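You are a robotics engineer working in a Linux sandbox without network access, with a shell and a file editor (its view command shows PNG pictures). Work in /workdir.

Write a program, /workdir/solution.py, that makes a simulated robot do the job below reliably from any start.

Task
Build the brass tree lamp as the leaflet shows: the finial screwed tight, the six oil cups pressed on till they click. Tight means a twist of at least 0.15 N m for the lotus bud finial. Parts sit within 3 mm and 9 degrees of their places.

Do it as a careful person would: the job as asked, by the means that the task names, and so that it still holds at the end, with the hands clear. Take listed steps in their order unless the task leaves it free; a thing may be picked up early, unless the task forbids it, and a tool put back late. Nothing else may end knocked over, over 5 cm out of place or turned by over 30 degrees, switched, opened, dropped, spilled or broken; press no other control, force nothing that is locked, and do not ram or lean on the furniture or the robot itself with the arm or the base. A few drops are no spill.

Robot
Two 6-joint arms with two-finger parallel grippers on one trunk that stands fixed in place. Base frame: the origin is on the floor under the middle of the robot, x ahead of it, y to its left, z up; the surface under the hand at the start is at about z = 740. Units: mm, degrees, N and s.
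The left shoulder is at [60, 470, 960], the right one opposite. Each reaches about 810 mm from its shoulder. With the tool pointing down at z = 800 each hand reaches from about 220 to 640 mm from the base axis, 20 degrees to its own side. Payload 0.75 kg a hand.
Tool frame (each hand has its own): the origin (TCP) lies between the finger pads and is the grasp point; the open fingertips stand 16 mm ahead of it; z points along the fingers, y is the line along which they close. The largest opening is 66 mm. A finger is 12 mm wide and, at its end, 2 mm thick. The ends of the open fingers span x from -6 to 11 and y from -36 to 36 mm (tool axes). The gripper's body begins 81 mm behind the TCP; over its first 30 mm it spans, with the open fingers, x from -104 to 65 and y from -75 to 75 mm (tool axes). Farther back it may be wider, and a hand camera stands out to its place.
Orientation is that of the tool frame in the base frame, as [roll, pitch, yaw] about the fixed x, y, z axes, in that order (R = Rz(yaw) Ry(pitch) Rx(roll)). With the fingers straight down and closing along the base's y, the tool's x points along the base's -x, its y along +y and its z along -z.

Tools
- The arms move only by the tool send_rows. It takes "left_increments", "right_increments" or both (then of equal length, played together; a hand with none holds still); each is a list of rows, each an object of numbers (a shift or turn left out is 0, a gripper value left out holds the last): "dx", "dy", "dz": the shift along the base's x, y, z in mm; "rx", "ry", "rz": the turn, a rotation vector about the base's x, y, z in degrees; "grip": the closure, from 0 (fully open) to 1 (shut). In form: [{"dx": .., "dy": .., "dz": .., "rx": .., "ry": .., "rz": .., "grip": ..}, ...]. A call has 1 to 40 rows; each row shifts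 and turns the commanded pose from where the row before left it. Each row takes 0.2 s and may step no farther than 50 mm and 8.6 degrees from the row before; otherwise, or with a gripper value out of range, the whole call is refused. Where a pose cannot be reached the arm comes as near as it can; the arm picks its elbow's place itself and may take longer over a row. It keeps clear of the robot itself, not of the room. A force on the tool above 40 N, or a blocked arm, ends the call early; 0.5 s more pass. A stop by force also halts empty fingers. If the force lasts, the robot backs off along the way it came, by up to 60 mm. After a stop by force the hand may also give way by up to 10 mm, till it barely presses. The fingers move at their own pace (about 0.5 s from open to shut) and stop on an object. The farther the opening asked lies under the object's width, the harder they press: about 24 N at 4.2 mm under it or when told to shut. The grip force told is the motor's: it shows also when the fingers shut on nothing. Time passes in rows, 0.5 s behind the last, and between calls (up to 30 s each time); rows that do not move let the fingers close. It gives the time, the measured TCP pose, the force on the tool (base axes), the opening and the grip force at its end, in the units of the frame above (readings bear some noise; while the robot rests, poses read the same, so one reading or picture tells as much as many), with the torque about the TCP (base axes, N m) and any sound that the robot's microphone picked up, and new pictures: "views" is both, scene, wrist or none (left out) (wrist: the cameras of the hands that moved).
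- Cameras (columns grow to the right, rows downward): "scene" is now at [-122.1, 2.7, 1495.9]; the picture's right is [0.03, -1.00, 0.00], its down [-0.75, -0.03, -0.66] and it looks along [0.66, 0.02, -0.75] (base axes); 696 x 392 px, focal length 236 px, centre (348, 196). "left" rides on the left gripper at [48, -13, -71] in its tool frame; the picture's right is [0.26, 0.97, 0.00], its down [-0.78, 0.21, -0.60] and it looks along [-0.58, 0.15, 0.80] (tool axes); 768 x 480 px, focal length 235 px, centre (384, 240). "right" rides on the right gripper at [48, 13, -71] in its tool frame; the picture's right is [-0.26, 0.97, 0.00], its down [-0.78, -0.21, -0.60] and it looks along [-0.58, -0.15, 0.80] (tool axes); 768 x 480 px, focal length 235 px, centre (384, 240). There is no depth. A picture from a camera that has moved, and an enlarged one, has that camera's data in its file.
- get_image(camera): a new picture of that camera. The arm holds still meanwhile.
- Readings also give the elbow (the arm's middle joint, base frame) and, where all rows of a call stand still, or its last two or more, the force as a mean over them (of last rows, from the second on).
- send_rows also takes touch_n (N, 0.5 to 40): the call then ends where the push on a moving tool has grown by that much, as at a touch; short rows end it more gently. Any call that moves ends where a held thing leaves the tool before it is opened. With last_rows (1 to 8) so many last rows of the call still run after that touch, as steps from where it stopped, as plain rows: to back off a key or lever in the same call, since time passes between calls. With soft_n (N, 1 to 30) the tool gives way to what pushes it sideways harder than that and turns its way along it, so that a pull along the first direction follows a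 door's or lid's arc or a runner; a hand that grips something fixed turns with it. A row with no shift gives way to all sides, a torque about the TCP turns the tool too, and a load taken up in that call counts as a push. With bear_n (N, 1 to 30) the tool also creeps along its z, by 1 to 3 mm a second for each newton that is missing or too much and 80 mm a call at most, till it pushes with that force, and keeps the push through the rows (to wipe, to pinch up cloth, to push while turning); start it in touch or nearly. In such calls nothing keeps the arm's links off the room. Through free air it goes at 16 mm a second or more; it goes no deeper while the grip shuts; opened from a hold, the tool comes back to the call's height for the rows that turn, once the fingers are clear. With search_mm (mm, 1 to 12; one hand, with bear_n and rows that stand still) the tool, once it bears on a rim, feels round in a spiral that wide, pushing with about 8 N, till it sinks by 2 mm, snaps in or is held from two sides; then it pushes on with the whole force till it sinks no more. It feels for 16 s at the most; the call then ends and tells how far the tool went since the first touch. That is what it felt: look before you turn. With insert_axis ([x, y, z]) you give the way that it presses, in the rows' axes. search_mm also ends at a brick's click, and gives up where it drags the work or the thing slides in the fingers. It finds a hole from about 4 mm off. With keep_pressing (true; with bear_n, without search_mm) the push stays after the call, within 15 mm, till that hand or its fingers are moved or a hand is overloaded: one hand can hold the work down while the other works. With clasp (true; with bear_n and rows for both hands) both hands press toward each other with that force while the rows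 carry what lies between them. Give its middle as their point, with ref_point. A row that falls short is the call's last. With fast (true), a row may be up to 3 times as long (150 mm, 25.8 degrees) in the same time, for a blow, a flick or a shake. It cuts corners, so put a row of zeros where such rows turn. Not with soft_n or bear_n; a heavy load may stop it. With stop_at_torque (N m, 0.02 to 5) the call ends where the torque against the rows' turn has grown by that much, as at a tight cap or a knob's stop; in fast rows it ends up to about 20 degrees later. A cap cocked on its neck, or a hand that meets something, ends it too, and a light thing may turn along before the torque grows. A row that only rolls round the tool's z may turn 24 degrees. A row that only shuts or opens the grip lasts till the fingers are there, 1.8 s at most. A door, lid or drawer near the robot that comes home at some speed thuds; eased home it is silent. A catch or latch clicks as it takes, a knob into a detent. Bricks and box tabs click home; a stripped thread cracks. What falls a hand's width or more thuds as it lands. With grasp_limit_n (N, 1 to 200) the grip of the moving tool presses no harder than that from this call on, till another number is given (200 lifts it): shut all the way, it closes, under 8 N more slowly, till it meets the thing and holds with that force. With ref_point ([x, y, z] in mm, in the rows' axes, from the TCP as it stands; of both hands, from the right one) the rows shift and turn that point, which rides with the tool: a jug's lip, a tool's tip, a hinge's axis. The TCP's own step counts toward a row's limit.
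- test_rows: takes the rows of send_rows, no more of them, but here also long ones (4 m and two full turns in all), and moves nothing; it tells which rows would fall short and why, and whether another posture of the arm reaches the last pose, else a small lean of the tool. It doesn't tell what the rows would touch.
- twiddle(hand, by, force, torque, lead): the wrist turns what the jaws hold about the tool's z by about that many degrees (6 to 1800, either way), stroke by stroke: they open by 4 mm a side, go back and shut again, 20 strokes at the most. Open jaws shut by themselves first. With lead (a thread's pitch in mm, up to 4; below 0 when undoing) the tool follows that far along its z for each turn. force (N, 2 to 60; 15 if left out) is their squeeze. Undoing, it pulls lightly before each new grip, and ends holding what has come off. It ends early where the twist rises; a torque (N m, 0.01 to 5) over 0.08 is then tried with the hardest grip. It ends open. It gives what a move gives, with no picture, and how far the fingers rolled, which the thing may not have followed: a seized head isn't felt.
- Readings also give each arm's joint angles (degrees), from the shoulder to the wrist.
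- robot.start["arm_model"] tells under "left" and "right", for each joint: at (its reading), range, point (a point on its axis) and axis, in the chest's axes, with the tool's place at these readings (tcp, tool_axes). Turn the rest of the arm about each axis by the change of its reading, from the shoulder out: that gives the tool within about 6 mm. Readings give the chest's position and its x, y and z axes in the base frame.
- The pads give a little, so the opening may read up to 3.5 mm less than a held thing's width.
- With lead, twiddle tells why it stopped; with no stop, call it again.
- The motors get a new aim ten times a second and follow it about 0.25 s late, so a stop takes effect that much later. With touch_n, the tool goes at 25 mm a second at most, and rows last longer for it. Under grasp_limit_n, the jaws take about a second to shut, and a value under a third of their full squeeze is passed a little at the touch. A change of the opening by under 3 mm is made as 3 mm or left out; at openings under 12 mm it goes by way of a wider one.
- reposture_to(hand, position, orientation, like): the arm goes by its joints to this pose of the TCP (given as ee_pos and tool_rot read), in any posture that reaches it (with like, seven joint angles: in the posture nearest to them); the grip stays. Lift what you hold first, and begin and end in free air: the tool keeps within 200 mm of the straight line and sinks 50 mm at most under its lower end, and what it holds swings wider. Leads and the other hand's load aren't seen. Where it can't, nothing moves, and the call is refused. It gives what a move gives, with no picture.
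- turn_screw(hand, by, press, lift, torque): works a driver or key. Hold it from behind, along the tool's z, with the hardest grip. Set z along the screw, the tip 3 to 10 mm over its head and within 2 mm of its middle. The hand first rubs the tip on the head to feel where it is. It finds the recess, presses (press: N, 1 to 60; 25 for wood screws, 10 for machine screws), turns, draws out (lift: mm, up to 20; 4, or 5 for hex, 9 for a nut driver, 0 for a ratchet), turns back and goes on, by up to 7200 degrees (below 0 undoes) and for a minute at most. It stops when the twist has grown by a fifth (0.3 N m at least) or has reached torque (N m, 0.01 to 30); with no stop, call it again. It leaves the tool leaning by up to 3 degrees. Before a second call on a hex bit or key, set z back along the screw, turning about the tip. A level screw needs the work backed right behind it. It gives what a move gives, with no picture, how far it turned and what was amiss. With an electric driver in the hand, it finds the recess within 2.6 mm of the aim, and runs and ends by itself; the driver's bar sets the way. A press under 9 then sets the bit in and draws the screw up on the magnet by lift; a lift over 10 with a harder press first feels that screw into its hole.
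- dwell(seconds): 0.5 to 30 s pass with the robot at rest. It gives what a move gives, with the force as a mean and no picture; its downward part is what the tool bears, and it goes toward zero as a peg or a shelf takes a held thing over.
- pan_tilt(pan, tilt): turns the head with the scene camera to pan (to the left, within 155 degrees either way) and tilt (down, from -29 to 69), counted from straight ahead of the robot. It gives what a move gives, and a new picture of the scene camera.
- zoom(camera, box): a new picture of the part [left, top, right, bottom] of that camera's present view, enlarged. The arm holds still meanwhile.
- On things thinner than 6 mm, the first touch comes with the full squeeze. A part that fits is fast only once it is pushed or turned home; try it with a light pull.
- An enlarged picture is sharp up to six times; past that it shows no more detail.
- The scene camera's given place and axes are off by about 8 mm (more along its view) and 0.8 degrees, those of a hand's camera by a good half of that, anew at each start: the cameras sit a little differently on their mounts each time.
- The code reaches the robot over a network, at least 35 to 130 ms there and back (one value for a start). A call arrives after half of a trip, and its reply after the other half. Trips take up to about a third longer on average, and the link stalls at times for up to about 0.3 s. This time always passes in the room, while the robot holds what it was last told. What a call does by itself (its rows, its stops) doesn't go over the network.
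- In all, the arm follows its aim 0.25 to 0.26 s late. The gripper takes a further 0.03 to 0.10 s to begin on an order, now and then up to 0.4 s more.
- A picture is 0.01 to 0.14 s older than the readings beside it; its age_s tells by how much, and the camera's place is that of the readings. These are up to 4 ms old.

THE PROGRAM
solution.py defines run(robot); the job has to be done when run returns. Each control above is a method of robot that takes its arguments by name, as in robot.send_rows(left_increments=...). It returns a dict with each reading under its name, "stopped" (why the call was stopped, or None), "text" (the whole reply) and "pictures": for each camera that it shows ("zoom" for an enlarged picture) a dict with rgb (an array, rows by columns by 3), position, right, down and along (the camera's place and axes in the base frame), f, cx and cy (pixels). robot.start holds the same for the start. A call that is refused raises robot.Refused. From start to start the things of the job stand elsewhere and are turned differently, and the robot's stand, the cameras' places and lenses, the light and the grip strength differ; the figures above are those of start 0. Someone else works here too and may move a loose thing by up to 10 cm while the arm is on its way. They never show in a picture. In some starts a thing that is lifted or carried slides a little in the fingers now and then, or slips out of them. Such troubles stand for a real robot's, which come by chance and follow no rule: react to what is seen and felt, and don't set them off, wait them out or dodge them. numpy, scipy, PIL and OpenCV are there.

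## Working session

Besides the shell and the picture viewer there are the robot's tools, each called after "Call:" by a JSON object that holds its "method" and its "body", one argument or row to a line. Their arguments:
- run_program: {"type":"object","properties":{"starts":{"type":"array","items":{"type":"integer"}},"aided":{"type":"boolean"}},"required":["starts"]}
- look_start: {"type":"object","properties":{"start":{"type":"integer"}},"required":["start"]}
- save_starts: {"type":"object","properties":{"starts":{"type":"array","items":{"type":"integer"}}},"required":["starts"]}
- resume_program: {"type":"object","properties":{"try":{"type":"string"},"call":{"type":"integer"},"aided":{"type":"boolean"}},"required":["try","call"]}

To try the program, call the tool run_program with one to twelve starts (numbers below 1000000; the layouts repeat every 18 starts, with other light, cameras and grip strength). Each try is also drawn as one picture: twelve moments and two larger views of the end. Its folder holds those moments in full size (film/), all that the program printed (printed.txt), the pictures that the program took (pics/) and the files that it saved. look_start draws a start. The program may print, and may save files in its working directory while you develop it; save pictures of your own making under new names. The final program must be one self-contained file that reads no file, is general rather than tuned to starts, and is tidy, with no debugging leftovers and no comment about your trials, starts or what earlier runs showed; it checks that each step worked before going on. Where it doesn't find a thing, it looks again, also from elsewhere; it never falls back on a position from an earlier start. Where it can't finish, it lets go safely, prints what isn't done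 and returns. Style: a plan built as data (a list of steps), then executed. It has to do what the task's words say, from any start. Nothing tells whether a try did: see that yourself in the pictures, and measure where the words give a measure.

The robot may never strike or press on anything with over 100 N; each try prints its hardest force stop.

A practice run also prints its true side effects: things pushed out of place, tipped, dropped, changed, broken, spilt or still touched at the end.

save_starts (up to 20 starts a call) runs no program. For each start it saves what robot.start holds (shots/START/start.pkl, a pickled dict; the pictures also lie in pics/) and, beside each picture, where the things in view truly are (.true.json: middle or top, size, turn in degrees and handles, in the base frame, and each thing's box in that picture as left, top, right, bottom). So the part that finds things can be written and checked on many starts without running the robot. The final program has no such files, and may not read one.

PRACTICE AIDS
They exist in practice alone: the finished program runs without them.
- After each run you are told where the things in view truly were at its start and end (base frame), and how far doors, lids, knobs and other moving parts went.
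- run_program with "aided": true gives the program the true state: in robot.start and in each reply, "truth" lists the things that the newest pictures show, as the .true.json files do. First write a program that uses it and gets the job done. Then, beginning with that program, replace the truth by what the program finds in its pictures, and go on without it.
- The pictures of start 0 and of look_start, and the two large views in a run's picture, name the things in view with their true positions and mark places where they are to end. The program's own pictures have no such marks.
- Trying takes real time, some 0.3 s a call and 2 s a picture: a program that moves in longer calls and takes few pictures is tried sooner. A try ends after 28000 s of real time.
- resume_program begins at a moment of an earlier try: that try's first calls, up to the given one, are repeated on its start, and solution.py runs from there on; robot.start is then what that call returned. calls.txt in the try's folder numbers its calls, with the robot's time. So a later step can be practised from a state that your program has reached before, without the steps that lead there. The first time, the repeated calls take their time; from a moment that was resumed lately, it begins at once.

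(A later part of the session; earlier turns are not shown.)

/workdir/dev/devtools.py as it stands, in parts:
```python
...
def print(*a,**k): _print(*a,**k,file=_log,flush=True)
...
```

Call:
{"method": "run_program", "body": {
  "starts": [42,43,45,47,48,50,51,52],
  "aided": true
}}

```text
start 42: the program ran to its end; ended at 1576 s after 1098 calls; force stops 0; side effects: none; picture: runs/039_start42/film.png
truly, at the start (base frame, mm): tree lamp foot middle [478.0, -70.0, 864.0], turned -90.0 degrees; brass drip plate middle [542.0, -215.0, 758.0], turned -10.0 degrees; brass spacer bead middle [549.0, 292.0, 762.0], turned 92.0 degrees; long cross arm middle [457.0, 60.0, 761.0], turned 0.0 degrees; brass spacer bead middle [487.0, 246.0, 762.0], turned -109.0 degrees; middle cross arm middle [471.0, 130.0, 761.0], turned 0.0 degrees; brass spacer bead middle [362.0, 216.0, 762.0], turned -73.0 degrees; short cross arm middle [506.0, 200.0, 761.0], turned 0.0 degrees; brass spacer bead middle [318.0, 20.0, 762.0], turned -1.0 degrees; brass top bowl middle [473.0, -476.0, 753.0], turned -3.0 degrees; lotus bud finial middle [344.0, -339.0, 762.0], turned 4.0 degrees; brass oil cup middle [304.0, 92.0, 762.0], turned -17.0 degrees; brass oil cup middle [397.0, -242.0, 762.0], turned 141.0 degrees; brass oil cup middle [409.0, -370.0, 762.0], turned 29.0 degrees; brass oil cup middle [323.0, -276.0, 762.0], turned -3.0 degrees; brass oil cup middle [325.0, -92.0, 762.0], turned 135.0 degrees
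truly, at the end (base frame, mm): tree lamp foot middle [477.0, -71.0, 864.0], turned -90.0 degrees; brass drip plate middle [477.0, -71.0, 790.0], turned 9.0 degrees; brass spacer bead middle [477.0, -71.0, 938.0], turned -61.0 degrees; long cross arm middle [477.0, -71.0, 837.0], turned -90.0 degrees; brass spacer bead middle [477.0, -70.0, 896.0], turned -83.0 degrees; middle cross arm middle [477.0, -71.0, 879.0], turned 179.0 degrees; brass spacer bead middle [478.0, -71.0, 854.0], turned 10.0 degrees; short cross arm middle [477.0, -70.0, 921.0], turned -91.0 degrees; brass spacer bead middle [478.0, -71.0, 812.0], turned 26.0 degrees; brass top bowl middle [477.0, -71.0, 959.0], turned 141.0 degrees; lotus bud finial middle [477.0, -71.0, 990.0], turned -100.0 degrees; brass oil cup middle [478.0, -14.0, 938.0], turned 33.0 degrees; brass oil cup middle [476.0, -126.0, 938.0], turned -161.0 degrees; brass oil cup middle [478.0, 33.0, 855.0], turned -79.0 degrees; brass oil cup middle [398.0, -69.0, 896.0], turned 136.0 degrees; brass oil cup middle [557.0, -72.0, 896.0], turned 131.0 degrees
END

start 43: the program ran to its end; ended at 1603 s after 1106 calls; force stops 0; side effects: none; picture: runs/039_start43/film.png
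truly, at the start (base frame, mm): tree lamp foot middle [376.0, 115.0, 864.0], turned 108.0 degrees; brass drip plate middle [522.0, -52.0, 758.0], turned 102.0 degrees; brass spacer bead middle [349.0, 342.0, 762.0], turned 126.0 degrees; long cross arm middle [456.0, 237.0, 761.0], turned 0.0 degrees; brass spacer bead middle [459.0, 318.0, 762.0], turned -107.0 degrees; middle cross arm middle [375.0, 515.0, 756.0], turned -152.0 degrees; brass spacer bead middle [311.0, 284.0, 762.0], turned 141.0 degrees; short cross arm middle [528.0, 397.0, 761.0], turned -145.0 degrees; brass spacer bead middle [289.0, 412.0, 762.0], turned -1.0 degrees; brass top bowl middle [549.0, -192.0, 757.0], turned -90.0 degrees; lotus bud finial middle [297.0, -242.0, 762.0], turned -57.0 degrees; brass oil cup middle [357.0, -220.0, 762.0], turned -59.0 degrees; brass oil cup middle [370.0, -101.0, 762.0], turned 50.0 degrees; brass oil cup middle [467.0, -169.0, 762.0], turned 75.0 degrees; brass oil cup middle [296.0, -96.0, 762.0], turned -90.0 degrees; brass oil cup middle [556.0, -280.0, 762.0], turned -111.0 degrees
truly, at the end (base frame, mm): tree lamp foot middle [376.0, 117.0, 864.0], turned 106.0 degrees; brass drip plate middle [376.0, 117.0, 790.0], turned 126.0 degrees; brass spacer bead middle [376.0, 117.0, 896.0], turned -168.0 degrees; long cross arm middle [376.0, 117.0, 837.0], turned -73.0 degrees; brass spacer bead middle [376.0, 116.0, 854.0], turned -163.0 degrees; middle cross arm middle [376.0, 117.0, 879.0], turned 17.0 degrees; brass spacer bead middle [376.0, 117.0, 812.0], turned 125.0 degrees; short cross arm middle [376.0, 117.0, 921.0], turned 107.0 degrees; brass spacer bead middle [377.0, 117.0, 938.0], turned -43.0 degrees; brass top bowl middle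 [376.0, 116.0, 959.0], turned -13.0 degrees; lotus bud finial middle [376.0, 117.0, 990.0], turned 104.0 degrees; brass oil cup middle [345.0, 216.0, 854.0], turned -63.0 degrees; brass oil cup middle [360.0, 170.0, 938.0], turned 21.0 degrees; brass oil cup middle [299.0, 93.0, 896.0], turned 72.0 degrees; brass oil cup middle [392.0, 63.0, 938.0], turned -87.0 degrees; brass oil cup middle [406.0, 17.0, 854.0], turned -63.0 degrees
END

start 45: the program ran to its end; ended at 1822 s after 1270 calls; force stops 0; side effects: none; picture: runs/039_start45/film.png
truly, at the start (base frame, mm): tree lamp foot middle [431.0, -126.0, 864.0], turned 81.0 degrees; brass drip plate middle [528.0, -279.0, 758.0], turned -92.0 degrees; brass spacer bead middle [592.0, 208.0, 762.0], turned 81.0 degrees; long cross arm middle [474.0, 31.0, 761.0], turned -157.0 degrees; brass spacer bead middle [297.0, -11.0, 762.0], turned -77.0 degrees; middle cross arm middle [410.0, 300.0, 757.0], turned 27.0 degrees; brass spacer bead middle [347.0, 202.0, 762.0], turned -95.0 degrees; short cross arm middle [510.0, 162.0, 761.0], turned -2.0 degrees; brass spacer bead middle [305.0, 85.0, 762.0], turned -9.0 degrees; brass top bowl middle [506.0, -505.0, 755.0], turned -69.0 degrees; lotus bud finial middle [616.0, -425.0, 752.0], turned 15.0 degrees; brass oil cup middle [333.0, -437.0, 762.0], turned 90.0 degrees; brass oil cup middle [414.0, -246.0, 762.0], turned 69.0 degrees; brass oil cup middle [323.0, -97.0, 762.0], turned 106.0 degrees; brass oil cup middle [284.0, -336.0, 762.0], turned 13.0 degrees; brass oil cup middle [589.0, -483.0, 762.0], turned 159.0 degrees
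truly, at the end (base frame, mm): tree lamp foot middle [428.0, -138.0, 864.0], turned 73.0 degrees; brass drip plate middle [429.0, -138.0, 790.0], turned -70.0 degrees; brass spacer bead middle [428.0, -138.0, 938.0], turned 56.0 degrees; long cross arm middle [428.0, -138.0, 837.0], turned -106.0 degrees; brass spacer bead middle [428.0, -139.0, 812.0], turned -6.0 degrees; middle cross arm middle [428.0, -138.0, 879.0], turned -17.0 degrees; brass spacer bead middle [428.0, -138.0, 896.0], turned 161.0 degrees; short cross arm middle [428.0, -138.0, 921.0], turned -107.0 degrees; brass spacer bead middle [428.0, -138.0, 854.0], turned -53.0 degrees; brass top bowl middle [428.0, -138.0, 959.0], turned -12.0 degrees; lotus bud finial middle [428.0, -138.0, 990.0], turned -169.0 degrees; brass oil cup middle [457.0, -39.0, 854.0], turned -137.0 degrees; brass oil cup middle [505.0, -162.0, 896.0], turned 38.0 degrees; brass oil cup middle [445.0, -85.0, 938.0], turned 112.0 degrees; brass oil cup middle [352.0, -115.0, 896.0], turned 109.0 degrees; brass oil cup middle [399.0, -238.0, 854.0], turned -147.0 degrees
END

start 47: the program ran to its end; ended at 1661 s after 1147 calls; force stops 0; side effects: none; picture: runs/039_start47/film.png
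truly, at the start (base frame, mm): tree lamp foot middle [468.0, 33.0, 864.0], turned -6.0 degrees; brass drip plate middle [546.0, -186.0, 758.0], turned -78.0 degrees; brass spacer bead middle [302.0, 81.0, 762.0], turned -57.0 degrees; long cross arm middle [460.0, 145.0, 761.0], turned 0.0 degrees; brass spacer bead middle [517.0, 399.0, 762.0], turned -151.0 degrees; middle cross arm middle [475.0, 215.0, 761.0], turned 0.0 degrees; brass spacer bead middle [454.0, 359.0, 762.0], turned 22.0 degrees; short cross arm middle [510.0, 285.0, 761.0], turned 0.0 degrees; brass spacer bead middle [293.0, 170.0, 762.0], turned 7.0 degrees; brass top bowl middle [614.0, -345.0, 756.0], turned 140.0 degrees; lotus bud finial middle [488.0, -281.0, 762.0], turned -80.0 degrees; brass oil cup middle [420.0, -145.0, 762.0], turned 22.0 degrees; brass oil cup middle [405.0, -329.0, 762.0], turned 89.0 degrees; brass oil cup middle [317.0, -222.0, 762.0], turned 119.0 degrees; brass oil cup middle [294.0, 17.0, 762.0], turned 91.0 degrees; brass oil cup middle [485.0, -402.0, 754.0], turned 65.0 degrees
truly, at the end (base frame, mm): tree lamp foot middle [471.0, 33.0, 864.0], turned -22.0 degrees; brass drip plate middle [471.0, 33.0, 790.0], turned 59.0 degrees; brass spacer bead middle [470.0, 33.0, 812.0], turned -136.0 degrees; long cross arm middle [470.0, 33.0, 837.0], turned -112.0 degrees; brass spacer bead middle [471.0, 32.0, 938.0], turned 43.0 degrees; middle cross arm middle [470.0, 32.0, 879.0], turned -23.0 degrees; brass spacer bead middle [471.0, 33.0, 896.0], turned 71.0 degrees; short cross arm middle [471.0, 32.0, 921.0], turned -112.0 degrees; brass spacer bead middle [470.0, 33.0, 854.0], turned 144.0 degrees; brass top bowl middle [471.0, 32.0, 959.0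], turned 164.0 degrees; lotus bud finial middle [471.0, 33.0, 990.0], turned 171.0 degrees; brass oil cup middle [544.0, 2.0, 896.0], turned -16.0 degrees; brass oil cup middle [510.0, 129.0, 854.0], turned 158.0 degrees; brass oil cup middle [397.0, 63.0, 896.0], turned -78.0 degrees; brass oil cup middle [449.0, -19.0, 938.0], turned 70.0 degrees; brass oil cup middle [431.0, -63.0, 854.0], turned -60.0 degrees
END

start 48: the program ran to its end; ended at 1805 s after 1211 calls; force stops 0; side effects: none; picture: runs/039_start48/film.png
truly, at the start (base frame, mm): tree lamp foot middle [484.0, -72.0, 864.0], turned 94.0 degrees; brass drip plate middle [537.0, -236.0, 758.0], turned 95.0 degrees; brass spacer bead middle [371.0, -79.0, 762.0], turned -107.0 degrees; long cross arm middle [455.0, 84.0, 761.0], turned 0.0 degrees; brass spacer bead middle [335.0, 20.0, 762.0], turned 21.0 degrees; middle cross arm middle [470.0, 154.0, 761.0], turned 0.0 degrees; brass spacer bead middle [337.0, 380.0, 753.0], turned -169.0 degrees; short cross arm middle [518.0, 196.0, 761.0], turned -1.0 degrees; brass spacer bead middle [303.0, 167.0, 762.0], turned 170.0 degrees; brass top bowl middle [475.0, -350.0, 757.0], turned -179.0 degrees; lotus bud finial middle [498.0, -420.0, 762.0], turned -147.0 degrees; brass oil cup middle [429.0, -178.0, 762.0], turned -109.0 degrees; brass oil cup middle [324.0, -376.0, 762.0], turned 171.0 degrees; brass oil cup middle [386.0, -458.0, 755.0], turned 162.0 degrees; brass oil cup middle [304.0, -203.0, 762.0], turned 22.0 degrees; brass oil cup middle [361.0, -261.0, 762.0], turned -8.0 degrees
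truly, at the end (base frame, mm): tree lamp foot middle [483.0, -73.0, 864.0], turned 78.0 degrees; brass drip plate middle [482.0, -72.0, 790.0], turned -111.0 degrees; brass spacer bead middle [482.0, -72.0, 812.0], turned 130.0 degrees; long cross arm middle [482.0, -73.0, 837.0], turned -101.0 degrees; brass spacer bead middle [483.0, -73.0, 854.0], turned 23.0 degrees; middle cross arm middle [483.0, -73.0, 879.0], turned 168.0 degrees; brass spacer bead middle [483.0, -72.0, 938.0], turned -144.0 degrees; short cross arm middle [483.0, -73.0, 921.0], turned -102.0 degrees; brass spacer bead middle [482.0, -73.0, 896.0], turned 84.0 degrees; brass top bowl middle [483.0, -72.0, 959.0], turned 147.0 degrees; lotus bud finial middle [483.0, -73.0, 990.0], turned -163.0 degrees; brass oil cup middle [561.0, -89.0, 896.0], turned 8.0 degrees; brass oil cup middle [503.0, 29.0, 854.0], turned -55.0 degrees; brass oil cup middle [462.0, -175.0, 854.0], turned -60.0 degrees; brass oil cup middle [494.0, -18.0, 938.0], turned -27.0 degrees; brass oil cup middle [471.0, -128.0, 938.0], turned 26.0 degrees
END

start 50: the program ran to its end; ended at 1875 s after 1235 calls; force stops 0; side effects: none; picture: runs/039_start50/film.png
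truly, at the start (base frame, mm): tree lamp foot middle [479.0, -160.0, 864.0], turned -89.0 degrees; brass drip plate middle [558.0, -290.0, 758.0], turned 0.0 degrees; brass spacer bead middle [351.0, -171.0, 762.0], turned -107.0 degrees; long cross arm middle [457.0, -30.0, 761.0], turned 1.0 degrees; brass spacer bead middle [318.0, 155.0, 762.0], turned 20.0 degrees; middle cross arm middle [470.0, 40.0, 761.0], turned 1.0 degrees; brass spacer bead middle [407.0, 219.0, 762.0], turned 22.0 degrees; short cross arm middle [588.0, 114.0, 761.0], turned -172.0 degrees; brass spacer bead middle [295.0, 25.0, 762.0], turned 1.0 degrees; brass top bowl middle [429.0, -378.0, 757.0], turned -27.0 degrees; lotus bud finial middle [531.0, -544.0, 762.0], turned -169.0 degrees; brass oil cup middle [302.0, -78.0, 762.0], turned -179.0 degrees; brass oil cup middle [314.0, -515.0, 762.0], turned -42.0 degrees; brass oil cup middle [325.0, -385.0, 762.0], turned 24.0 degrees; brass oil cup middle [454.0, -292.0, 762.0], turned 49.0 degrees; brass oil cup middle [343.0, -231.0, 762.0], turned -110.0 degrees
truly, at the end (base frame, mm): tree lamp foot middle [477.0, -167.0, 864.0], turned -92.0 degrees; brass drip plate middle [476.0, -167.0, 790.0], turned -139.0 degrees; brass spacer bead middle [477.0, -168.0, 812.0], turned 17.0 degrees; long cross arm middle [477.0, -167.0, 837.0], turned 88.0 degrees; brass spacer bead middle [478.0, -167.0, 896.0], turned -64.0 degrees; middle cross arm middle [477.0, -168.0, 879.0], turned 178.0 degrees; brass spacer bead middle [477.0, -167.0, 938.0], turned 25.0 degrees; short cross arm middle [477.0, -167.0, 921.0], turned 88.0 degrees; brass spacer bead middle [478.0, -167.0, 854.0], turned -62.0 degrees; brass top bowl middle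 [477.0, -167.0, 959.0], turned -42.0 degrees; lotus bud finial middle [477.0, -167.0, 990.0], turned 34.0 degrees; brass oil cup middle [480.0, -111.0, 938.0], turned -150.0 degrees; brass oil cup middle [474.0, -271.0, 854.0], turned -70.0 degrees; brass oil cup middle [397.0, -165.0, 896.0], turned 118.0 degrees; brass oil cup middle [557.0, -171.0, 896.0], turned -16.0 degrees; brass oil cup middle [475.0, -223.0, 938.0], turned -109.0 degrees
END

start 51: the program ran to its end; ended at 1712 s after 1235 calls; force stops 0; side effects: none; picture: runs/039_start51/film.png
truly, at the start (base frame, mm): tree lamp foot middle [527.0, 1.0, 864.0], turned -90.0 degrees; brass drip plate middle [588.0, -169.0, 758.0], turned -90.0 degrees; brass spacer bead middle [425.0, 58.0, 762.0], turned 29.0 degrees; long cross arm middle [364.0, 105.0, 761.0], turned -88.0 degrees; brass spacer bead middle [430.0, 128.0, 762.0], turned -129.0 degrees; middle cross arm middle [520.0, 201.0, 761.0], turned 0.0 degrees; brass spacer bead middle [503.0, 315.0, 762.0], turned 13.0 degrees; short cross arm middle [555.0, 271.0, 761.0], turned 0.0 degrees; brass spacer bead middle [483.0, 144.0, 762.0], turned 23.0 degrees; brass top bowl middle [625.0, -299.0, 757.0], turned 167.0 degrees; lotus bud finial middle [339.0, -112.0, 762.0], turned -172.0 degrees; brass oil cup middle [456.0, -388.0, 762.0], turned -80.0 degrees; brass oil cup middle [447.0, -255.0, 762.0], turned -144.0 degrees; brass oil cup middle [523.0, -316.0, 762.0], turned 134.0 degrees; brass oil cup middle [432.0, -141.0, 762.0], turned 87.0 degrees; brass oil cup middle [369.0, -208.0, 762.0], turned 20.0 degrees
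truly, at the end (base frame, mm): tree lamp foot middle [527.0, 0.0, 864.0], turned -68.0 degrees; brass drip plate middle [528.0, -1.0, 790.0], turned -68.0 degrees; brass spacer bead middle [528.0, 0.0, 812.0], turned 118.0 degrees; long cross arm middle [527.0, 0.0, 837.0], turned -69.0 degrees; brass spacer bead middle [527.0, 0.0, 896.0], turned -72.0 degrees; middle cross arm middle [527.0, 0.0, 879.0], turned -158.0 degrees; brass spacer bead middle [527.0, 0.0, 938.0], turned 53.0 degrees; short cross arm middle [528.0, 0.0, 921.0], turned -69.0 degrees; brass spacer bead middle [527.0, 0.0, 854.0], turned 57.0 degrees; brass top bowl middle [527.0, 1.0, 959.0], turned -125.0 degrees; lotus bud finial middle [527.0, 0.0, 990.0], turned 74.0 degrees; brass oil cup middle [565.0, -97.0, 854.0], turned 130.0 degrees; brass oil cup middle [548.0, -52.0, 938.0], turned 13.0 degrees; brass oil cup middle [453.0, -29.0, 896.0], turned -168.0 degrees; brass oil cup middle [601.0, 30.0, 896.0], turned 122.0 degrees; brass oil cup middle [507.0, 52.0, 938.0], turned -8.0 degrees
END

start 52: the program ran to its end; ended at 1887 s after 1236 calls; force stops 0; side effects: none; picture: runs/039_start52/film.png
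truly, at the start (base frame, mm): tree lamp foot middle [414.0, 34.0, 864.0], turned -100.0 degrees; brass drip plate middle [588.0, -57.0, 758.0], turned -93.0 degrees; brass spacer bead middle [355.0, 151.0, 762.0], turned -152.0 degrees; long cross arm middle [507.0, 170.0, 761.0], turned 0.0 degrees; brass spacer bead middle [590.0, 475.0, 753.0], turned 158.0 degrees; middle cross arm middle [537.0, 257.0, 761.0], turned -174.0 degrees; brass spacer bead middle [539.0, 378.0, 762.0], turned 177.0 degrees; short cross arm middle [620.0, 316.0, 761.0], turned -4.0 degrees; brass spacer bead middle [377.0, 215.0, 762.0], turned 41.0 degrees; brass top bowl middle [529.0, -355.0, 756.0], turned -67.0 degrees; lotus bud finial middle [611.0, -338.0, 762.0], turned 34.0 degrees; brass oil cup middle [521.0, -212.0, 762.0], turned 174.0 degrees; brass oil cup middle [674.0, -282.0, 754.0], turned 176.0 degrees; brass oil cup middle [416.0, -328.0, 762.0], turned -119.0 degrees; brass oil cup middle [484.0, -152.0, 762.0], turned -31.0 degrees; brass oil cup middle [544.0, -266.0, 762.0], turned -178.0 degrees
truly, at the end (base frame, mm): tree lamp foot middle [413.0, 33.0, 864.0], turned -102.0 degrees; brass drip plate middle [413.0, 33.0, 790.0], turned -2.0 degrees; brass spacer bead middle [413.0, 33.0, 812.0], turned 63.0 degrees; long cross arm middle [413.0, 33.0, 837.0], turned -101.0 degrees; brass spacer bead middle [413.0, 33.0, 938.0], turned 54.0 degrees; middle cross arm middle [413.0, 33.0, 879.0], turned 169.0 degrees; brass spacer bead middle [414.0, 33.0, 896.0], turned 161.0 degrees; short cross arm middle [413.0, 33.0, 921.0], turned -102.0 degrees; brass spacer bead middle [414.0, 34.0, 854.0], turned -90.0 degrees; brass top bowl middle [414.0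, 33.0, 959.0], turned 28.0 degrees; lotus bud finial middle [413.0, 33.0, 990.0], turned -137.0 degrees; brass oil cup middle [402.0, -21.0, 938.0], turned 162.0 degrees; brass oil cup middle [393.0, -69.0, 854.0], turned -111.0 degrees; brass oil cup middle [433.0, 135.0, 854.0], turned 165.0 degrees; brass oil cup middle [491.0, 18.0, 896.0], turned -25.0 degrees; brass oil cup middle [334.0, 49.0, 896.0], turned -180.0 degrees
END
```

```bash
cd /workdir; for s in 42 43 45 47 48 50 51 52; do echo "== $s"; grep -h "^Trouble\|^While\|^GAVE\|^END\|^CRASH\|twists\|  drag\|  room\|  turn\|rolled\|Error\|steadied" runs/039_start$s/log.txt | cut -c1-200; done; grep "truth" runs/039_start42/log.txt | head -2; grep -c . /tmp/mc0.txt; grep -c BAD /tmp/mc0.txt
```

```text
== 42
  turn 0
  twists 0.06 [0.12 0.23 0.23 0.15 0.18]
  steadied [-1.79  0.47 -2.82] 24.2
END call 1098 cpu 205
== 43
  turn 0
  twists 0.05 [0.27 0.16 0.04 0.28 0.25]
  steadied [ 0.06 -1.71 -2.67] 23.8
END call 1106 cpu 216
== 45
  turn 0
  steadied [ 3.05  1.67 -0.56] 24.3
Trouble (screw the finial tight at (0, 0, 218)): the finial is not properly in the fingers
    twists.append(swing(0, FULL_GRIP) - friction)
  twists 0.02 [0.16 0.26 0.15 0.26 0.26]
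  steadied [0.64 0.54 1.1 ] 23.9
Trouble (set a cup on its peg at (-55.5, 0, 176)): stopped in row 4 (right hand): the held thing left the tool; the commanded pose is now the measured one
END call 1270 cpu 218
== 47
  turn -12
  twists 0.04 [0.26 0.16 0.32 0.03 0.26]
  steadied [-1.49 -0.1  -0.65] 24.1
END call 1147 cpu 197
== 48
  turn -12
  twists 0.06 [0.08 0.18 0.14 0.14 0.2  0.2  0.26]
  steadied [0.51 0.47 1.16] 24.0
END call 1211 cpu 201
== 50
  turn 0
  twists 0.05 [ 0.2   0.14  0.25  0.19 -0.14]
  steadied [ 1.26 -0.21  3.57] 23.9
Trouble (set a cup on its peg at (0, -79.5, 134)): stopped in row 5 (right hand): the held thing left the tool; the commanded pose is now the measured one
END call 1235 cpu 228
== 51
  turn 22
Trouble (put the middle arm on the rod at (0, 0, 118)): the middle arm is not where it was
  twists 0.05 [0.21 0.21 0.18 0.21 0.16]
  steadied [ 1.   -0.48  2.31] 24.3
END call 1235 cpu 178
== 52
  turn 0
  twists 0.04 [0.12 0.31 0.25 0.18 0.18]
  steadied [-0.64 -0.13 -0.65] 24.1
Trouble (set a cup on its peg at (103.5, 0, 92)): stopped in row 6 (left hand): the held thing left the tool; the commanded pose is now the measured one
END call 1236 cpu 318
  truth [{'centre': [478.0, -70.0, 864.0], 'yaw': -90.0, 'tilt': 0}, {'centre': [478.0, -70.0, 995.0], 'yaw': -155.0, 'tilt': 0}] (np.float64(6.0), 10, 9.5, 0.1, array([0.8, 0.2, 6.6]), None, None, [array([-1.4,  0.7,  1.3])])
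  truth [{'centre': [478.0, -70.0, 864.0], 'yaw': -90.0, 'tilt': 0}, {'centre': [478.0, -70.0, 993.0], 'yaw': -84.0, 'tilt': 0}] (np.float64(3.2), 10, 9.2, 0.11, array([ 1.8, -0.1,  2.9]), None, None, [array([-1.3,  0. ,  2. ])])
540
36
```

```bash
cd /workdir; cat > dev/fy.py <<'E'
import re,sys
for run in sys.argv[1:]:
    out=[];last=None
    for l in open(f'/workdir/runs/{run}/log.txt'):
        if l.startswith('  truth [{'):
            y=[float(v) for v in re.findall(r"'yaw': (-?[\d.]+)",l)];c=re.findall(r"'centre': \[([^\]]*)\]",l);ex=l.split('}]')[1].replace('np.float64','').replace('array','')
            f=ex.replace('(','').replace(')','').split(',')
            if len(y)<2: out.append('?');continue
            rel=y[1]-y[0];d='' if last is None else '%d'%-((rel-last+60+120)%360-180);last=rel
            out.append(f"{'F' if '200' in f[1] else 'n' if 'None' in f[1] else 'l'}{d}"+(f"({float(f[3]):.2f},z{c[1].split()[-1][:3]},f{y[0]:.0f})" if '200' in f[1] else ''))
    print(run,' '.join(out[1:]))
E
python3 dev/fy.py $(cd runs; ls -d 039*); grep BAD /tmp/mc0.txt
```

```text
039_start42 l-71 l91 l90 l90 l91 l89 l90 l90 l90 l89 l91 l89 l77 n0 n0 F21(0.18,z990,f-90) F6(0.28,z990,f-90) F1(0.28,z990,f-90) F0(0.20,z990,f-90) F1(0.24,z990,f-90)
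039_start43 l-45 l93 l89 l90 l92 l87 l90 l91 l95 l94 l102 l86 l27 n0 n0 F62(0.32,z990,f107) F11(0.21,z990,f106) F4(0.09,z991,f106) F4(0.33,z990,f106) F2(0.30,z991,f106)
039_start45 l-72 l93 l96 l98 l97 l100 l100 l92 l91 l89 l90 l87 l38 n0 n0 F50(0.20,z990,f79) F20(0.28,z990,f78) F1(0.06,z993,f76) F1(0.05,z993,f76) F1(0.04,z993,f75) F0(0.06,z993,f75) F1(0.22,z990,f76) F0(0.10,z993,f75) F1(0.09,z993,f75) F2(0.09,z993,f74) n-1 n0 F1(0.19,z990,f75) F0(0.29,z990,f74) F2(0.17,z990,f74) F1(0.29,z990,f73) F4(0.29,z991,f72)
039_start47 l-78 l97 l103 l93 l89 l91 l91 l93 l98 l97 l90 l88 l28 n0 n0 F42(0.31,z990,f-20) F24(0.21,z990,f-20) F3(0.36,z990,f-21) F8(0.07,z990,f-21) F3(0.31,z991,f-22)
039_start48 l-91 l90 l90 l91 l89 l90 l91 l89 l90 l91 l89 l90 l79 n0 n0 F62(0.14,z990,f79) F15(0.25,z990,f79) F6(0.20,z990,f79) F1(0.21,z990,f79) F0(0.26,z990,f79) F0(0.27,z990,f78) F1(0.32,z990,f78)
039_start50 l-59 l92 l91 l89 l89 l91 l90 l90 l89 l91 l89 l90 l55 n0 n0 F71(0.25,z990,f-89) F6(0.19,z990,f-91) F2(0.30,z991,f-93) F8(0.24,z991,f-94) F1(-0.09,z992,f-95)
039_start51 l-44 l64 l71 l67 l69 l65 l69 l67 l68 l67 l70 l65 l68 l70 l75 l70 n0 n0 F69(0.26,z990,f-66) F26(0.26,z990,f-67) F10(0.23,z990,f-66) F5(0.26,z991,f-69) F1(0.21,z991,f-69)
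039_start52 l-70 l88 l92 l89 l90 l91 l89 l91 l87 l92 l91 l88 l56 n0 n0 F44(0.15,z990,f-100) F10(0.35,z990,f-100) F4(0.28,z990,f-101) F3(0.21,z990,f-101) F16(0.21,z990,f-101)
BAD 0 15 slip cup [ 242. -115.  754.] 180 84 lamp [-221. -256.] inset -27 cu:FAIL 3
BAD 0 19 slip cup [ 316. -199.  763.] 180 -7 lamp [-147. -340.] inset 38 cu:FAIL 11
BAD 0 21 slip cup [ 340. -283.  754.] 180 155 lamp [-123. -424.] inset -45 cu:FAIL 8
BAD 1 15 slip cup [ 582. -330.  763.] 180 -178 lamp [  64. -372.] inset 16 cu:FAIL 6
BAD 2 6 slip long arm [434.  89. 760.] 137 28 lamp [-46.  74.] inset 121 lo:FAIL 2
BAD 2 17 slip cup [ 342. -181.  763.] 180 -16 lamp [-138. -196.] inset 31 cu:FAIL 8
BAD 3 15 slip cup [363. 227. 763.] 180 65 lamp [-97. 199.] inset 92 cu:FAIL 3
BAD 3 19 slip cup [343. 214. 763.] 180 10 lamp [-117.  186.] inset 73 cu:FAIL 4
BAD 3 21 slip cup [ 318. -213.  763.] 180 -54 lamp [-142. -241.] inset 58 cu:FAIL 9
BAD 4 17 slip cup [259.  88. 754.] 180 18 lamp [-219.   64.] inset -25 cu:FAIL 4
BAD 4 19 slip cup [256.  45. 754.] 180 -139 lamp [-222.   21.] inset -27 cu:FAIL 3
BAD 4 23 slip cup [ 639. -246.  754.] 180 13 lamp [ 161. -270.] inset -44 cu:FAIL 7
BAD 5 15 slip cup [ 457. -448.  754.] 180 -178 lamp [ -72. -451.] inset -61 cu:FAIL 2
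BAD 5 23 slip cup [ 439. -416.  754.] 180 -3 lamp [ -90. -419.] inset -30 cu:FAIL 3
BAD 6 19 slip cup [317.  89. 763.] 180 -137 lamp [-161.  159.] inset 19 cu:FAIL 4
BAD 7 15 slip cup [ 296. -119.  763.] 180 -171 lamp [ -80. -234.] inset 5 cu:FAIL 5
BAD 8 15 slip cup [ 312. -441.  754.] 180 -20 lamp [-161. -454.] inset -64 cu:FAIL 2
BAD 8 19 slip cup [ 411. -207.  763.] 180 -41 lamp [ -62. -220.] inset 132 cu:FAIL 8
BAD 8 21 slip cup [ 468. -357.  763.] 180 -89 lamp [  -5. -370.] inset 21 cu:FAIL 15
BAD 9 15 slip cup [ 333. -436.  763.] 180 -102 lamp [ -98. -310.] inset 39 cu:FAIL 9
BAD 9 19 slip cup [ 314. -292.  763.] 180 -132 lamp [-117. -166.] inset 35 cu:FAIL 5
BAD 10 19 slip cup [ 481. -387.  763.] 180 16 lamp [   8. -343.] inset 38 cu:FAIL 7
BAD 11 17 slip cup [ 297. -254.  763.] 180 69 lamp [-171. -287.] inset 8 cu:FAIL 7
BAD 11 19 slip cup [ 476. -398.  754.] 180 103 lamp [   8. -431.] inset -35 cu:FAIL 4
BAD 12 15 slip cup [ 330. -413.  763.] 180 -75 lamp [-154. -341.] inset 8 cu:FAIL 9
BAD 12 21 slip cup [ 332. -380.  763.] 180 70 lamp [-152. -308.] inset 41 cu:FAIL 14
BAD 13 19 slip cup [ 355. -229.  763.] 180 -169 lamp [-107. -318.] inset 62 cu:FAIL 11
BAD 14 8 slip middle arm [499.  49. 760.] 137 -21 lamp [ 20. 209.] inset 119 mi:FAIL 0
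BAD 14 10 slip short arm [591. 112. 760.] 137 148 lamp [112. 272.] inset 25 sh:FAIL 1
BAD 15 7 slip bead [454. 133. 762.] 90 -82 lamp [-73. 132.] inset 119 be:FAIL 3
BAD 15 15 slip cup [ 411. -434.  754.] 180 24 lamp [-116. -435.] inset -53 cu:FAIL 2
BAD 15 19 slip cup [ 535. -320.  763.] 180 -21 lamp [   8. -321.] inset 60 cu:FAIL 9
BAD 15 23 slip cup [ 460. -329.  763.] 180 82 lamp [ -67. -330.] inset 51 cu:FAIL 7
BAD 16 15 slip cup [ 488. -271.  763.] 180 89 lamp [  74. -305.] inset 75 cu:FAIL 8
BAD 16 19 slip cup [ 588. -270.  763.] 180 -63 lamp [ 174. -304.] inset 53 cu:FAIL 10
BAD 16 23 slip cup [ 675. -283.  754.] 180 176 lamp [ 261. -317.] inset -34 cu:FAIL 6
```

```bash
cd /workdir; for s in 45 50 42; do grep "truth \[\|steady\|tighten" runs/039_start$s/log.txt | sed "s/np.float64//g; s/array//g; s/'centre': //g; s/'yaw': //g; s/'tilt': //g; s/\.0,/,/g; s/\.0\]/]/g" | awk '!/, 10, /' | cut -c1-230; done
```

```text
  tighten [((4.763078213328816), 'left', 11, (3.7634606636611694)), ((2.7857384171383215), 'right', 14, (3.5942370812886324))] 6.0
  steady left [-42.84  50.1   57.7  -34.95  56.38  71.98] 35.0 [448.26 -20.02 851.03] [ 0.46 -0.61 -1.15] 23.9
  truth [{[432, -125, 864], 80, 0}, {[432, -125, 990], -79, 0}] (0, None, 0.1, 0.02, ([-0.8,  1.9, -1.8]), None, None, [([ 0.1, -0.6,  1.7])])
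  truth [{[432, -125, 864], 80, 0}, {[432, -125, 990], -79, 0}] (0, None, 0.1, 0.03, ([-1.5,  1.6, -1.3]), None, None, [([-1. ,  1. , -2.5])])
  truth [{[431, -127, 864], 79, 0}, {[431, -127, 990], -130, 0}] (0, 200, 30.4, 0.2, ([ 3.1, -1. ,  1.3]), None, None, [([-0.3,  0.1, -1. ])])
  truth [{[431, -127, 864], 78, 0}, {[431, -127, 990], -151, 0}] (0, 200, 30.4, 0.28, ([ 2.9, -1.6, -0.3]), None, None, [([ 0.9, -1. ,  2.3])])
  truth [{[424, -129, 867], 76, 3}, {[417, -128, 993], -154, 3}] (0, 200, 24.2, 0.06, ([10.3, -5.8, 12. ]), None, None, [([ 0.4,  0.3, -0.9])])
  truth [{[425, -130, 867], 76, 3}, {[418, -128, 993], -155, 3}] (0, 200, 24.1, 0.05, ([11. , -6. , 12.2]), None, None, [([ 0.4, -0.9,  2.4])])
  truth [{[423, -130, 868], 75, 4}, {[415, -128, 993], -157, 4}] (0, 200, 22.7, 0.04, ([10. , -6.2, 11.1]), None, None, [([ 1.2,  1.6, -1.7])])
  truth [{[424, -131, 867], 75, 3}, {[416, -129, 993], -157, 3}] (0, 200, 24, 0.06, ([ 9.9, -6.8, 12.5]), None, None, [([ 1.3, -1.4,  5.5])])
  truth [{[427, -131, 865], 76, 1}, {[426, -130, 990], -157, 1}] (0, 200, 30.8, 0.22, ([ 7.4, -6.4,  2.4]), None, None, [([ 0.7,  1.5, -2.4])])
  truth [{[422, -131, 867], 75, 3}, {[416, -128, 993], -158, 3}] (0, 200, 24.2, 0.1, ([10.1, -5.8, 12. ]), None, None, [([ 0.3, -0.8,  2.2])])
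  truth [{[423, -132, 867], 75, 3}, {[417, -129, 993], -159, 3}] (0, 200, 24.4, 0.09, ([10.9, -6.3, 12.2]), None, None, [([ 0.1,  2.2, -2.7])])
  truth [{[422, -134, 868], 74, 4}, {[415, -130, 993], -162, 4}] (0, 200, 22.3, 0.09, ([10.5, -7.5, 11.5]), None, None, [([ 2.7, -2.6,  7.1])])
  File "solution.py", line 2224, in tighten
  tighten [((4.493437406283625), 'left', 11, (3.8050851909155945)), ((2.82960602066359), 'right', 14, (3.686205335620811))] -0.6943448079292125
  steady left [-42.98  55.06  48.08 -34.13  62.23  72.3 ] 34.999999999999986 [453.16 -31.91 850.76] [-0.49 -0.85  0.  ] 23.9
  truth [{[429, -136, 864], 76, 0}, {[429, -136, 990], -159, 0}] (0, None, 0.1, 0.01, ([-0.8,  2. , -1.1]), None, None, [([-0.7, -1.3, -1. ])])
  truth [{[429, -136, 864], 76, 0}, {[429, -136, 990], -159, 0}] (0, None, 0.1, 0.04, ([-0.5,  1.6,  0.5]), None, None, [([-2.3,  0.7, -1. ])])
  truth [{[429, -137, 864], 75, 0}, {[429, -137, 990], -161, 0}] (0, 200, 31, 0.19, ([-0.3,  0.3, -0.2]), None, None, [([ 1.5, -0.7, -0.7])])
  truth [{[429, -137, 864], 74, 0}, {[429, -137, 990], -162, 0}] (0, 200, 31.1, 0.29, ([-1.1,  0.4, -1.5]), None, None, [([ 0.1, -0.7,  1.1])])
  truth [{[429, -137, 864], 74, 0}, {[429, -137, 990], -164, 0}] (0, 200, 31.2, 0.17, ([ 4.1, -0.6,  1.3]), None, None, [([ 0.1,  2.9, -3.7])])
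  truth [{[429, -138, 864], 73, 0}, {[429, -138, 990], -166, 0}] (0, 200, 30.5, 0.29, ([ 3.1, -1.4,  1.7]), None, None, [([ 1.2, -1.1,  3.1])])
  truth [{[425, -139, 866], 72, 2}, {[421, -138, 991], -171, 2}] (0, 200, 31.1, 0.29, ([ 4.6, -2.8,  1.2]), None, None, [([ 1.5,  1.6, -1.6])])
  tighten [((2.8408600419239427), 'right', 14, (3.7189223415694945))] 6.0
  steady left [-42.02  55.74  53.88 -52.68  45.56  77.93] 49.999999999999986 [479.62 -60.76 850.2 ] [ 0.76 -0.98  0.94] 23.9
  truth [{[479, -159, 864], -89, 0}, {[479, -159, 990], 125, 0}] (0, None, 0, 0.04, ([-1.5, -0.1, -3.5]), None, None, [([-0.5,  0.4,  0.1])])
  truth [{[479, -159, 864], -89, 0}, {[479, -159, 990], 125, 0}] (0, None, 0, 0.06, ([-1.5,  0.8, -5.1]), None, None, [([-0. ,  0.1,  0.2])])
  truth [{[479, -159, 864], -89, 0}, {[479, -159, 990], 54, 0}] (0, 200, 31, 0.25, ([-0.8,  0.6,  2.4]), None, None, [([ 0.5, -0.8, -1.8])])
  truth [{[478, -160, 864], -91, 0}, {[478, -160, 990], 46, 0}] (0, 200, 31.2, 0.19, ([ 3.2, -1.6,  0.7]), None, None, [([ 0.8,  0.5, -0.2])])
  truth [{[475, -161, 866], -93, 1}, {[472, -161, 991], 42, 2}] (0, 200, 30.7, 0.3, ([ 5.5, -3.7,  3.2]), None, None, [([0.2, 0.5, 2.4])])
  truth [{[475, -163, 865], -94, 1}, {[472, -162, 991], 33, 1}] (0, 200, 30.7, 0.24, ([ 6.8, -6.2,  2.7]), None, None, [([ 1.4, -1. ,  1.5])])
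  truth [{[472, -168, 867], -95, 3}, {[467, -168, 992], 31, 3}] (0, 200, 24, -0.09, ([12.2, -8.6, 14.4]), None, 'stopped in row 12 (right hand): the held thing left the tool', [([ 1.4,  1.6, -0.9])])
  tighten [((3.996733210479041), 'left', 11, (3.6925774926069854)), ((2.780523838164421), 'right', 14, (3.571576014776489))] 6.0
  steady left [-37.36  42.44  73.   -37.42  47.56  73.08] 34.999999999999986 [473.83  41.32 848.39] [-1.35  0.22 -1.83] 23.9
  truth [{[477, -70, 864], -90, 0}, {[477, -70, 990], -71, 0}] (0, None, 0, 0.06, ([-0.9,  1.6, -2. ]), None, None, [([ 2.4, -0.7,  3.4])])
  truth [{[477, -70, 864], -90, 0}, {[477, -70, 990], -71, 0}] (0, None, 0.1, 0.05, ([-1.1,  1.2, -2.1]), None, None, [([-2.4,  1.2, -4.3])])
  truth [{[477, -70, 864], -90, 0}, {[477, -70, 990], -92, 0}] (0, 200, 26.6, 0.18, ([ 0.2, -0.1,  0.2]), None, None, [([ 0.5, -0.5,  3.2])])
  truth [{[477, -70, 864], -90, 0}, {[477, -70, 990], -98, 0}] (0, 200, 25.8, 0.28, ([-0.6, -0.1,  0.1]), None, None, [([-1.4,  0.5, -3.4])])
  truth [{[477, -70, 864], -90, 0}, {[477, -70, 990], -99, 0}] (0, 200, 25.6, 0.28, ([ 0.5, -0.1,  0.9]), None, None, [([0.9, 0. , 1.3])])
  truth [{[477, -70, 864], -90, 0}, {[477, -70, 990], -99, 0}] (0, 200, 25.9, 0.2, ([ 0.8, -0.2, -0.6]), None, None, [([-0.4,  0.1, -0.7])])
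  truth [{[477, -70, 864], -90, 0}, {[477, -70, 990], -100, 0}] (0, 200, 25.6, 0.24, ([ 0.7, -0.3,  1.1]), None, None, [([1.9, 0. , 2.3])])
```

```bash
cd /workdir; ls; wc -l src/*; cat dev/exp7.py; cat dev/resume.txt; cat build.py
```

```text
a.txt
b.txt
build.py
dev
lg
m2.png
mont.py
pics
runs
shots
solution.py
src
start0
tr
   162 src/a_core.py
   117 src/b_views.py
   137 src/c_calibration.py
   218 src/d_rig.py
   159 src/e_shapes.py
   254 src/f_fitting.py
   172 src/g_survey.py
   231 src/h_planning.py
   287 src/i_workshop.py
   264 src/j_skills.py
   346 src/k_assembly.py
   217 src/l_plan.py
  2564 total
TRUTH=1
_fin=fin
tell=fin=cupt=lambda *a,**k: print('   note',k.get('extra') or (a[2] if len(a)>2 and not isinstance(a[2],str) else ''))
if TRUTH: fin=lambda rig,extra:_fin(rig,extra=extra) if extra[0]<3.3 or extra[0]==6 else print('   note',extra)
def roll_arms(shop):
    for kind,roll in (('short arm',137),('middle arm',-90),('long arm',-137)):
        try:
            t=shop.look_for(kind)[0];o=min(any_options(shop.spaces(shop.things(but=t)),t).values());h=o.hand;take(shop,t,o);load=shop.loads[h]
            for place in islice(free_places(shop,kind,0,shop.things(),[h]),200):
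                best=None
                for fr in alike(place):
                  for r in (75,-75):
                    T=shifted(turned(fr,fr[:3,0]*r,place.middle),Z*75)@inverse(load.frame)
                    if shop.space(h,shop.things()).strain([T],42,load,least=8)<9: best=T
                if best is not None: break
            shop.go(h,shop.posture(h,best));shop.rig.grip(h,66);shop.loads[h]=None;shop.go_home(h);shop.refresh()
            print('  rolled',[(t.kind,t.middle.round(),round(t.tilt)) for t in shop.loose if t.kind==kind])
        except Exception: traceback.print_exc(file=_log);recover(shop)
def run(robot):
    rs=open('/workdir/dev/resume.txt').read().split()
    if rs:
        shop=undump(f'/workdir/runs/{rs[0]}/shop{rs[1]}.pkl');shop.rig.robot=Proxy(robot);first=int(rs[-1]);shop.rig.robot._n=shop.n;shop.mishap=False
    else:
        shop=Workshop(Proxy(robot));first=0
    for i,step in list(enumerate(PLAN))[first:]:
        shop.n=shop.rig.robot._n;dump(shop,f'shop{i}');print('STEP',i,step,'call',shop.rig.robot._n,'cpu',round(time.process_time()))
        if i==1: print('  stock',shop.missing(),[(t.kind,t.middle.round(),round(t.tilt)) for t in shop.loose])
        if i==1 and 900<=START<1000: roll_arms(shop)
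        try: ok=carry_out(shop,step)
        except Exception: traceback.print_exc(file=_log);_print('CRASH',i);return
        if not ok: print('GAVE UP');_print('GAVE UP',i,step);recover(shop);return
    shop.n=shop.rig.robot._n;dump(shop,f'shop{i+1}');print('END call',shop.rig.robot._n,'cpu',round(time.process_time()));_print('END')
import sys,glob,re
src=''.join(open(f).read() for f in sorted(glob.glob('/workdir/src/*.py')))
if len(sys.argv)>1:
    src+='\n'+open('/workdir/dev/devtools.py').read()+'\n'+open('/workdir/dev/'+sys.argv[1]+'.py').read()
else:
    src=''.join(l for l in src.splitlines(True) if 'DEBUG' not in l)
open('/workdir/solution.py','w').write(src)
```

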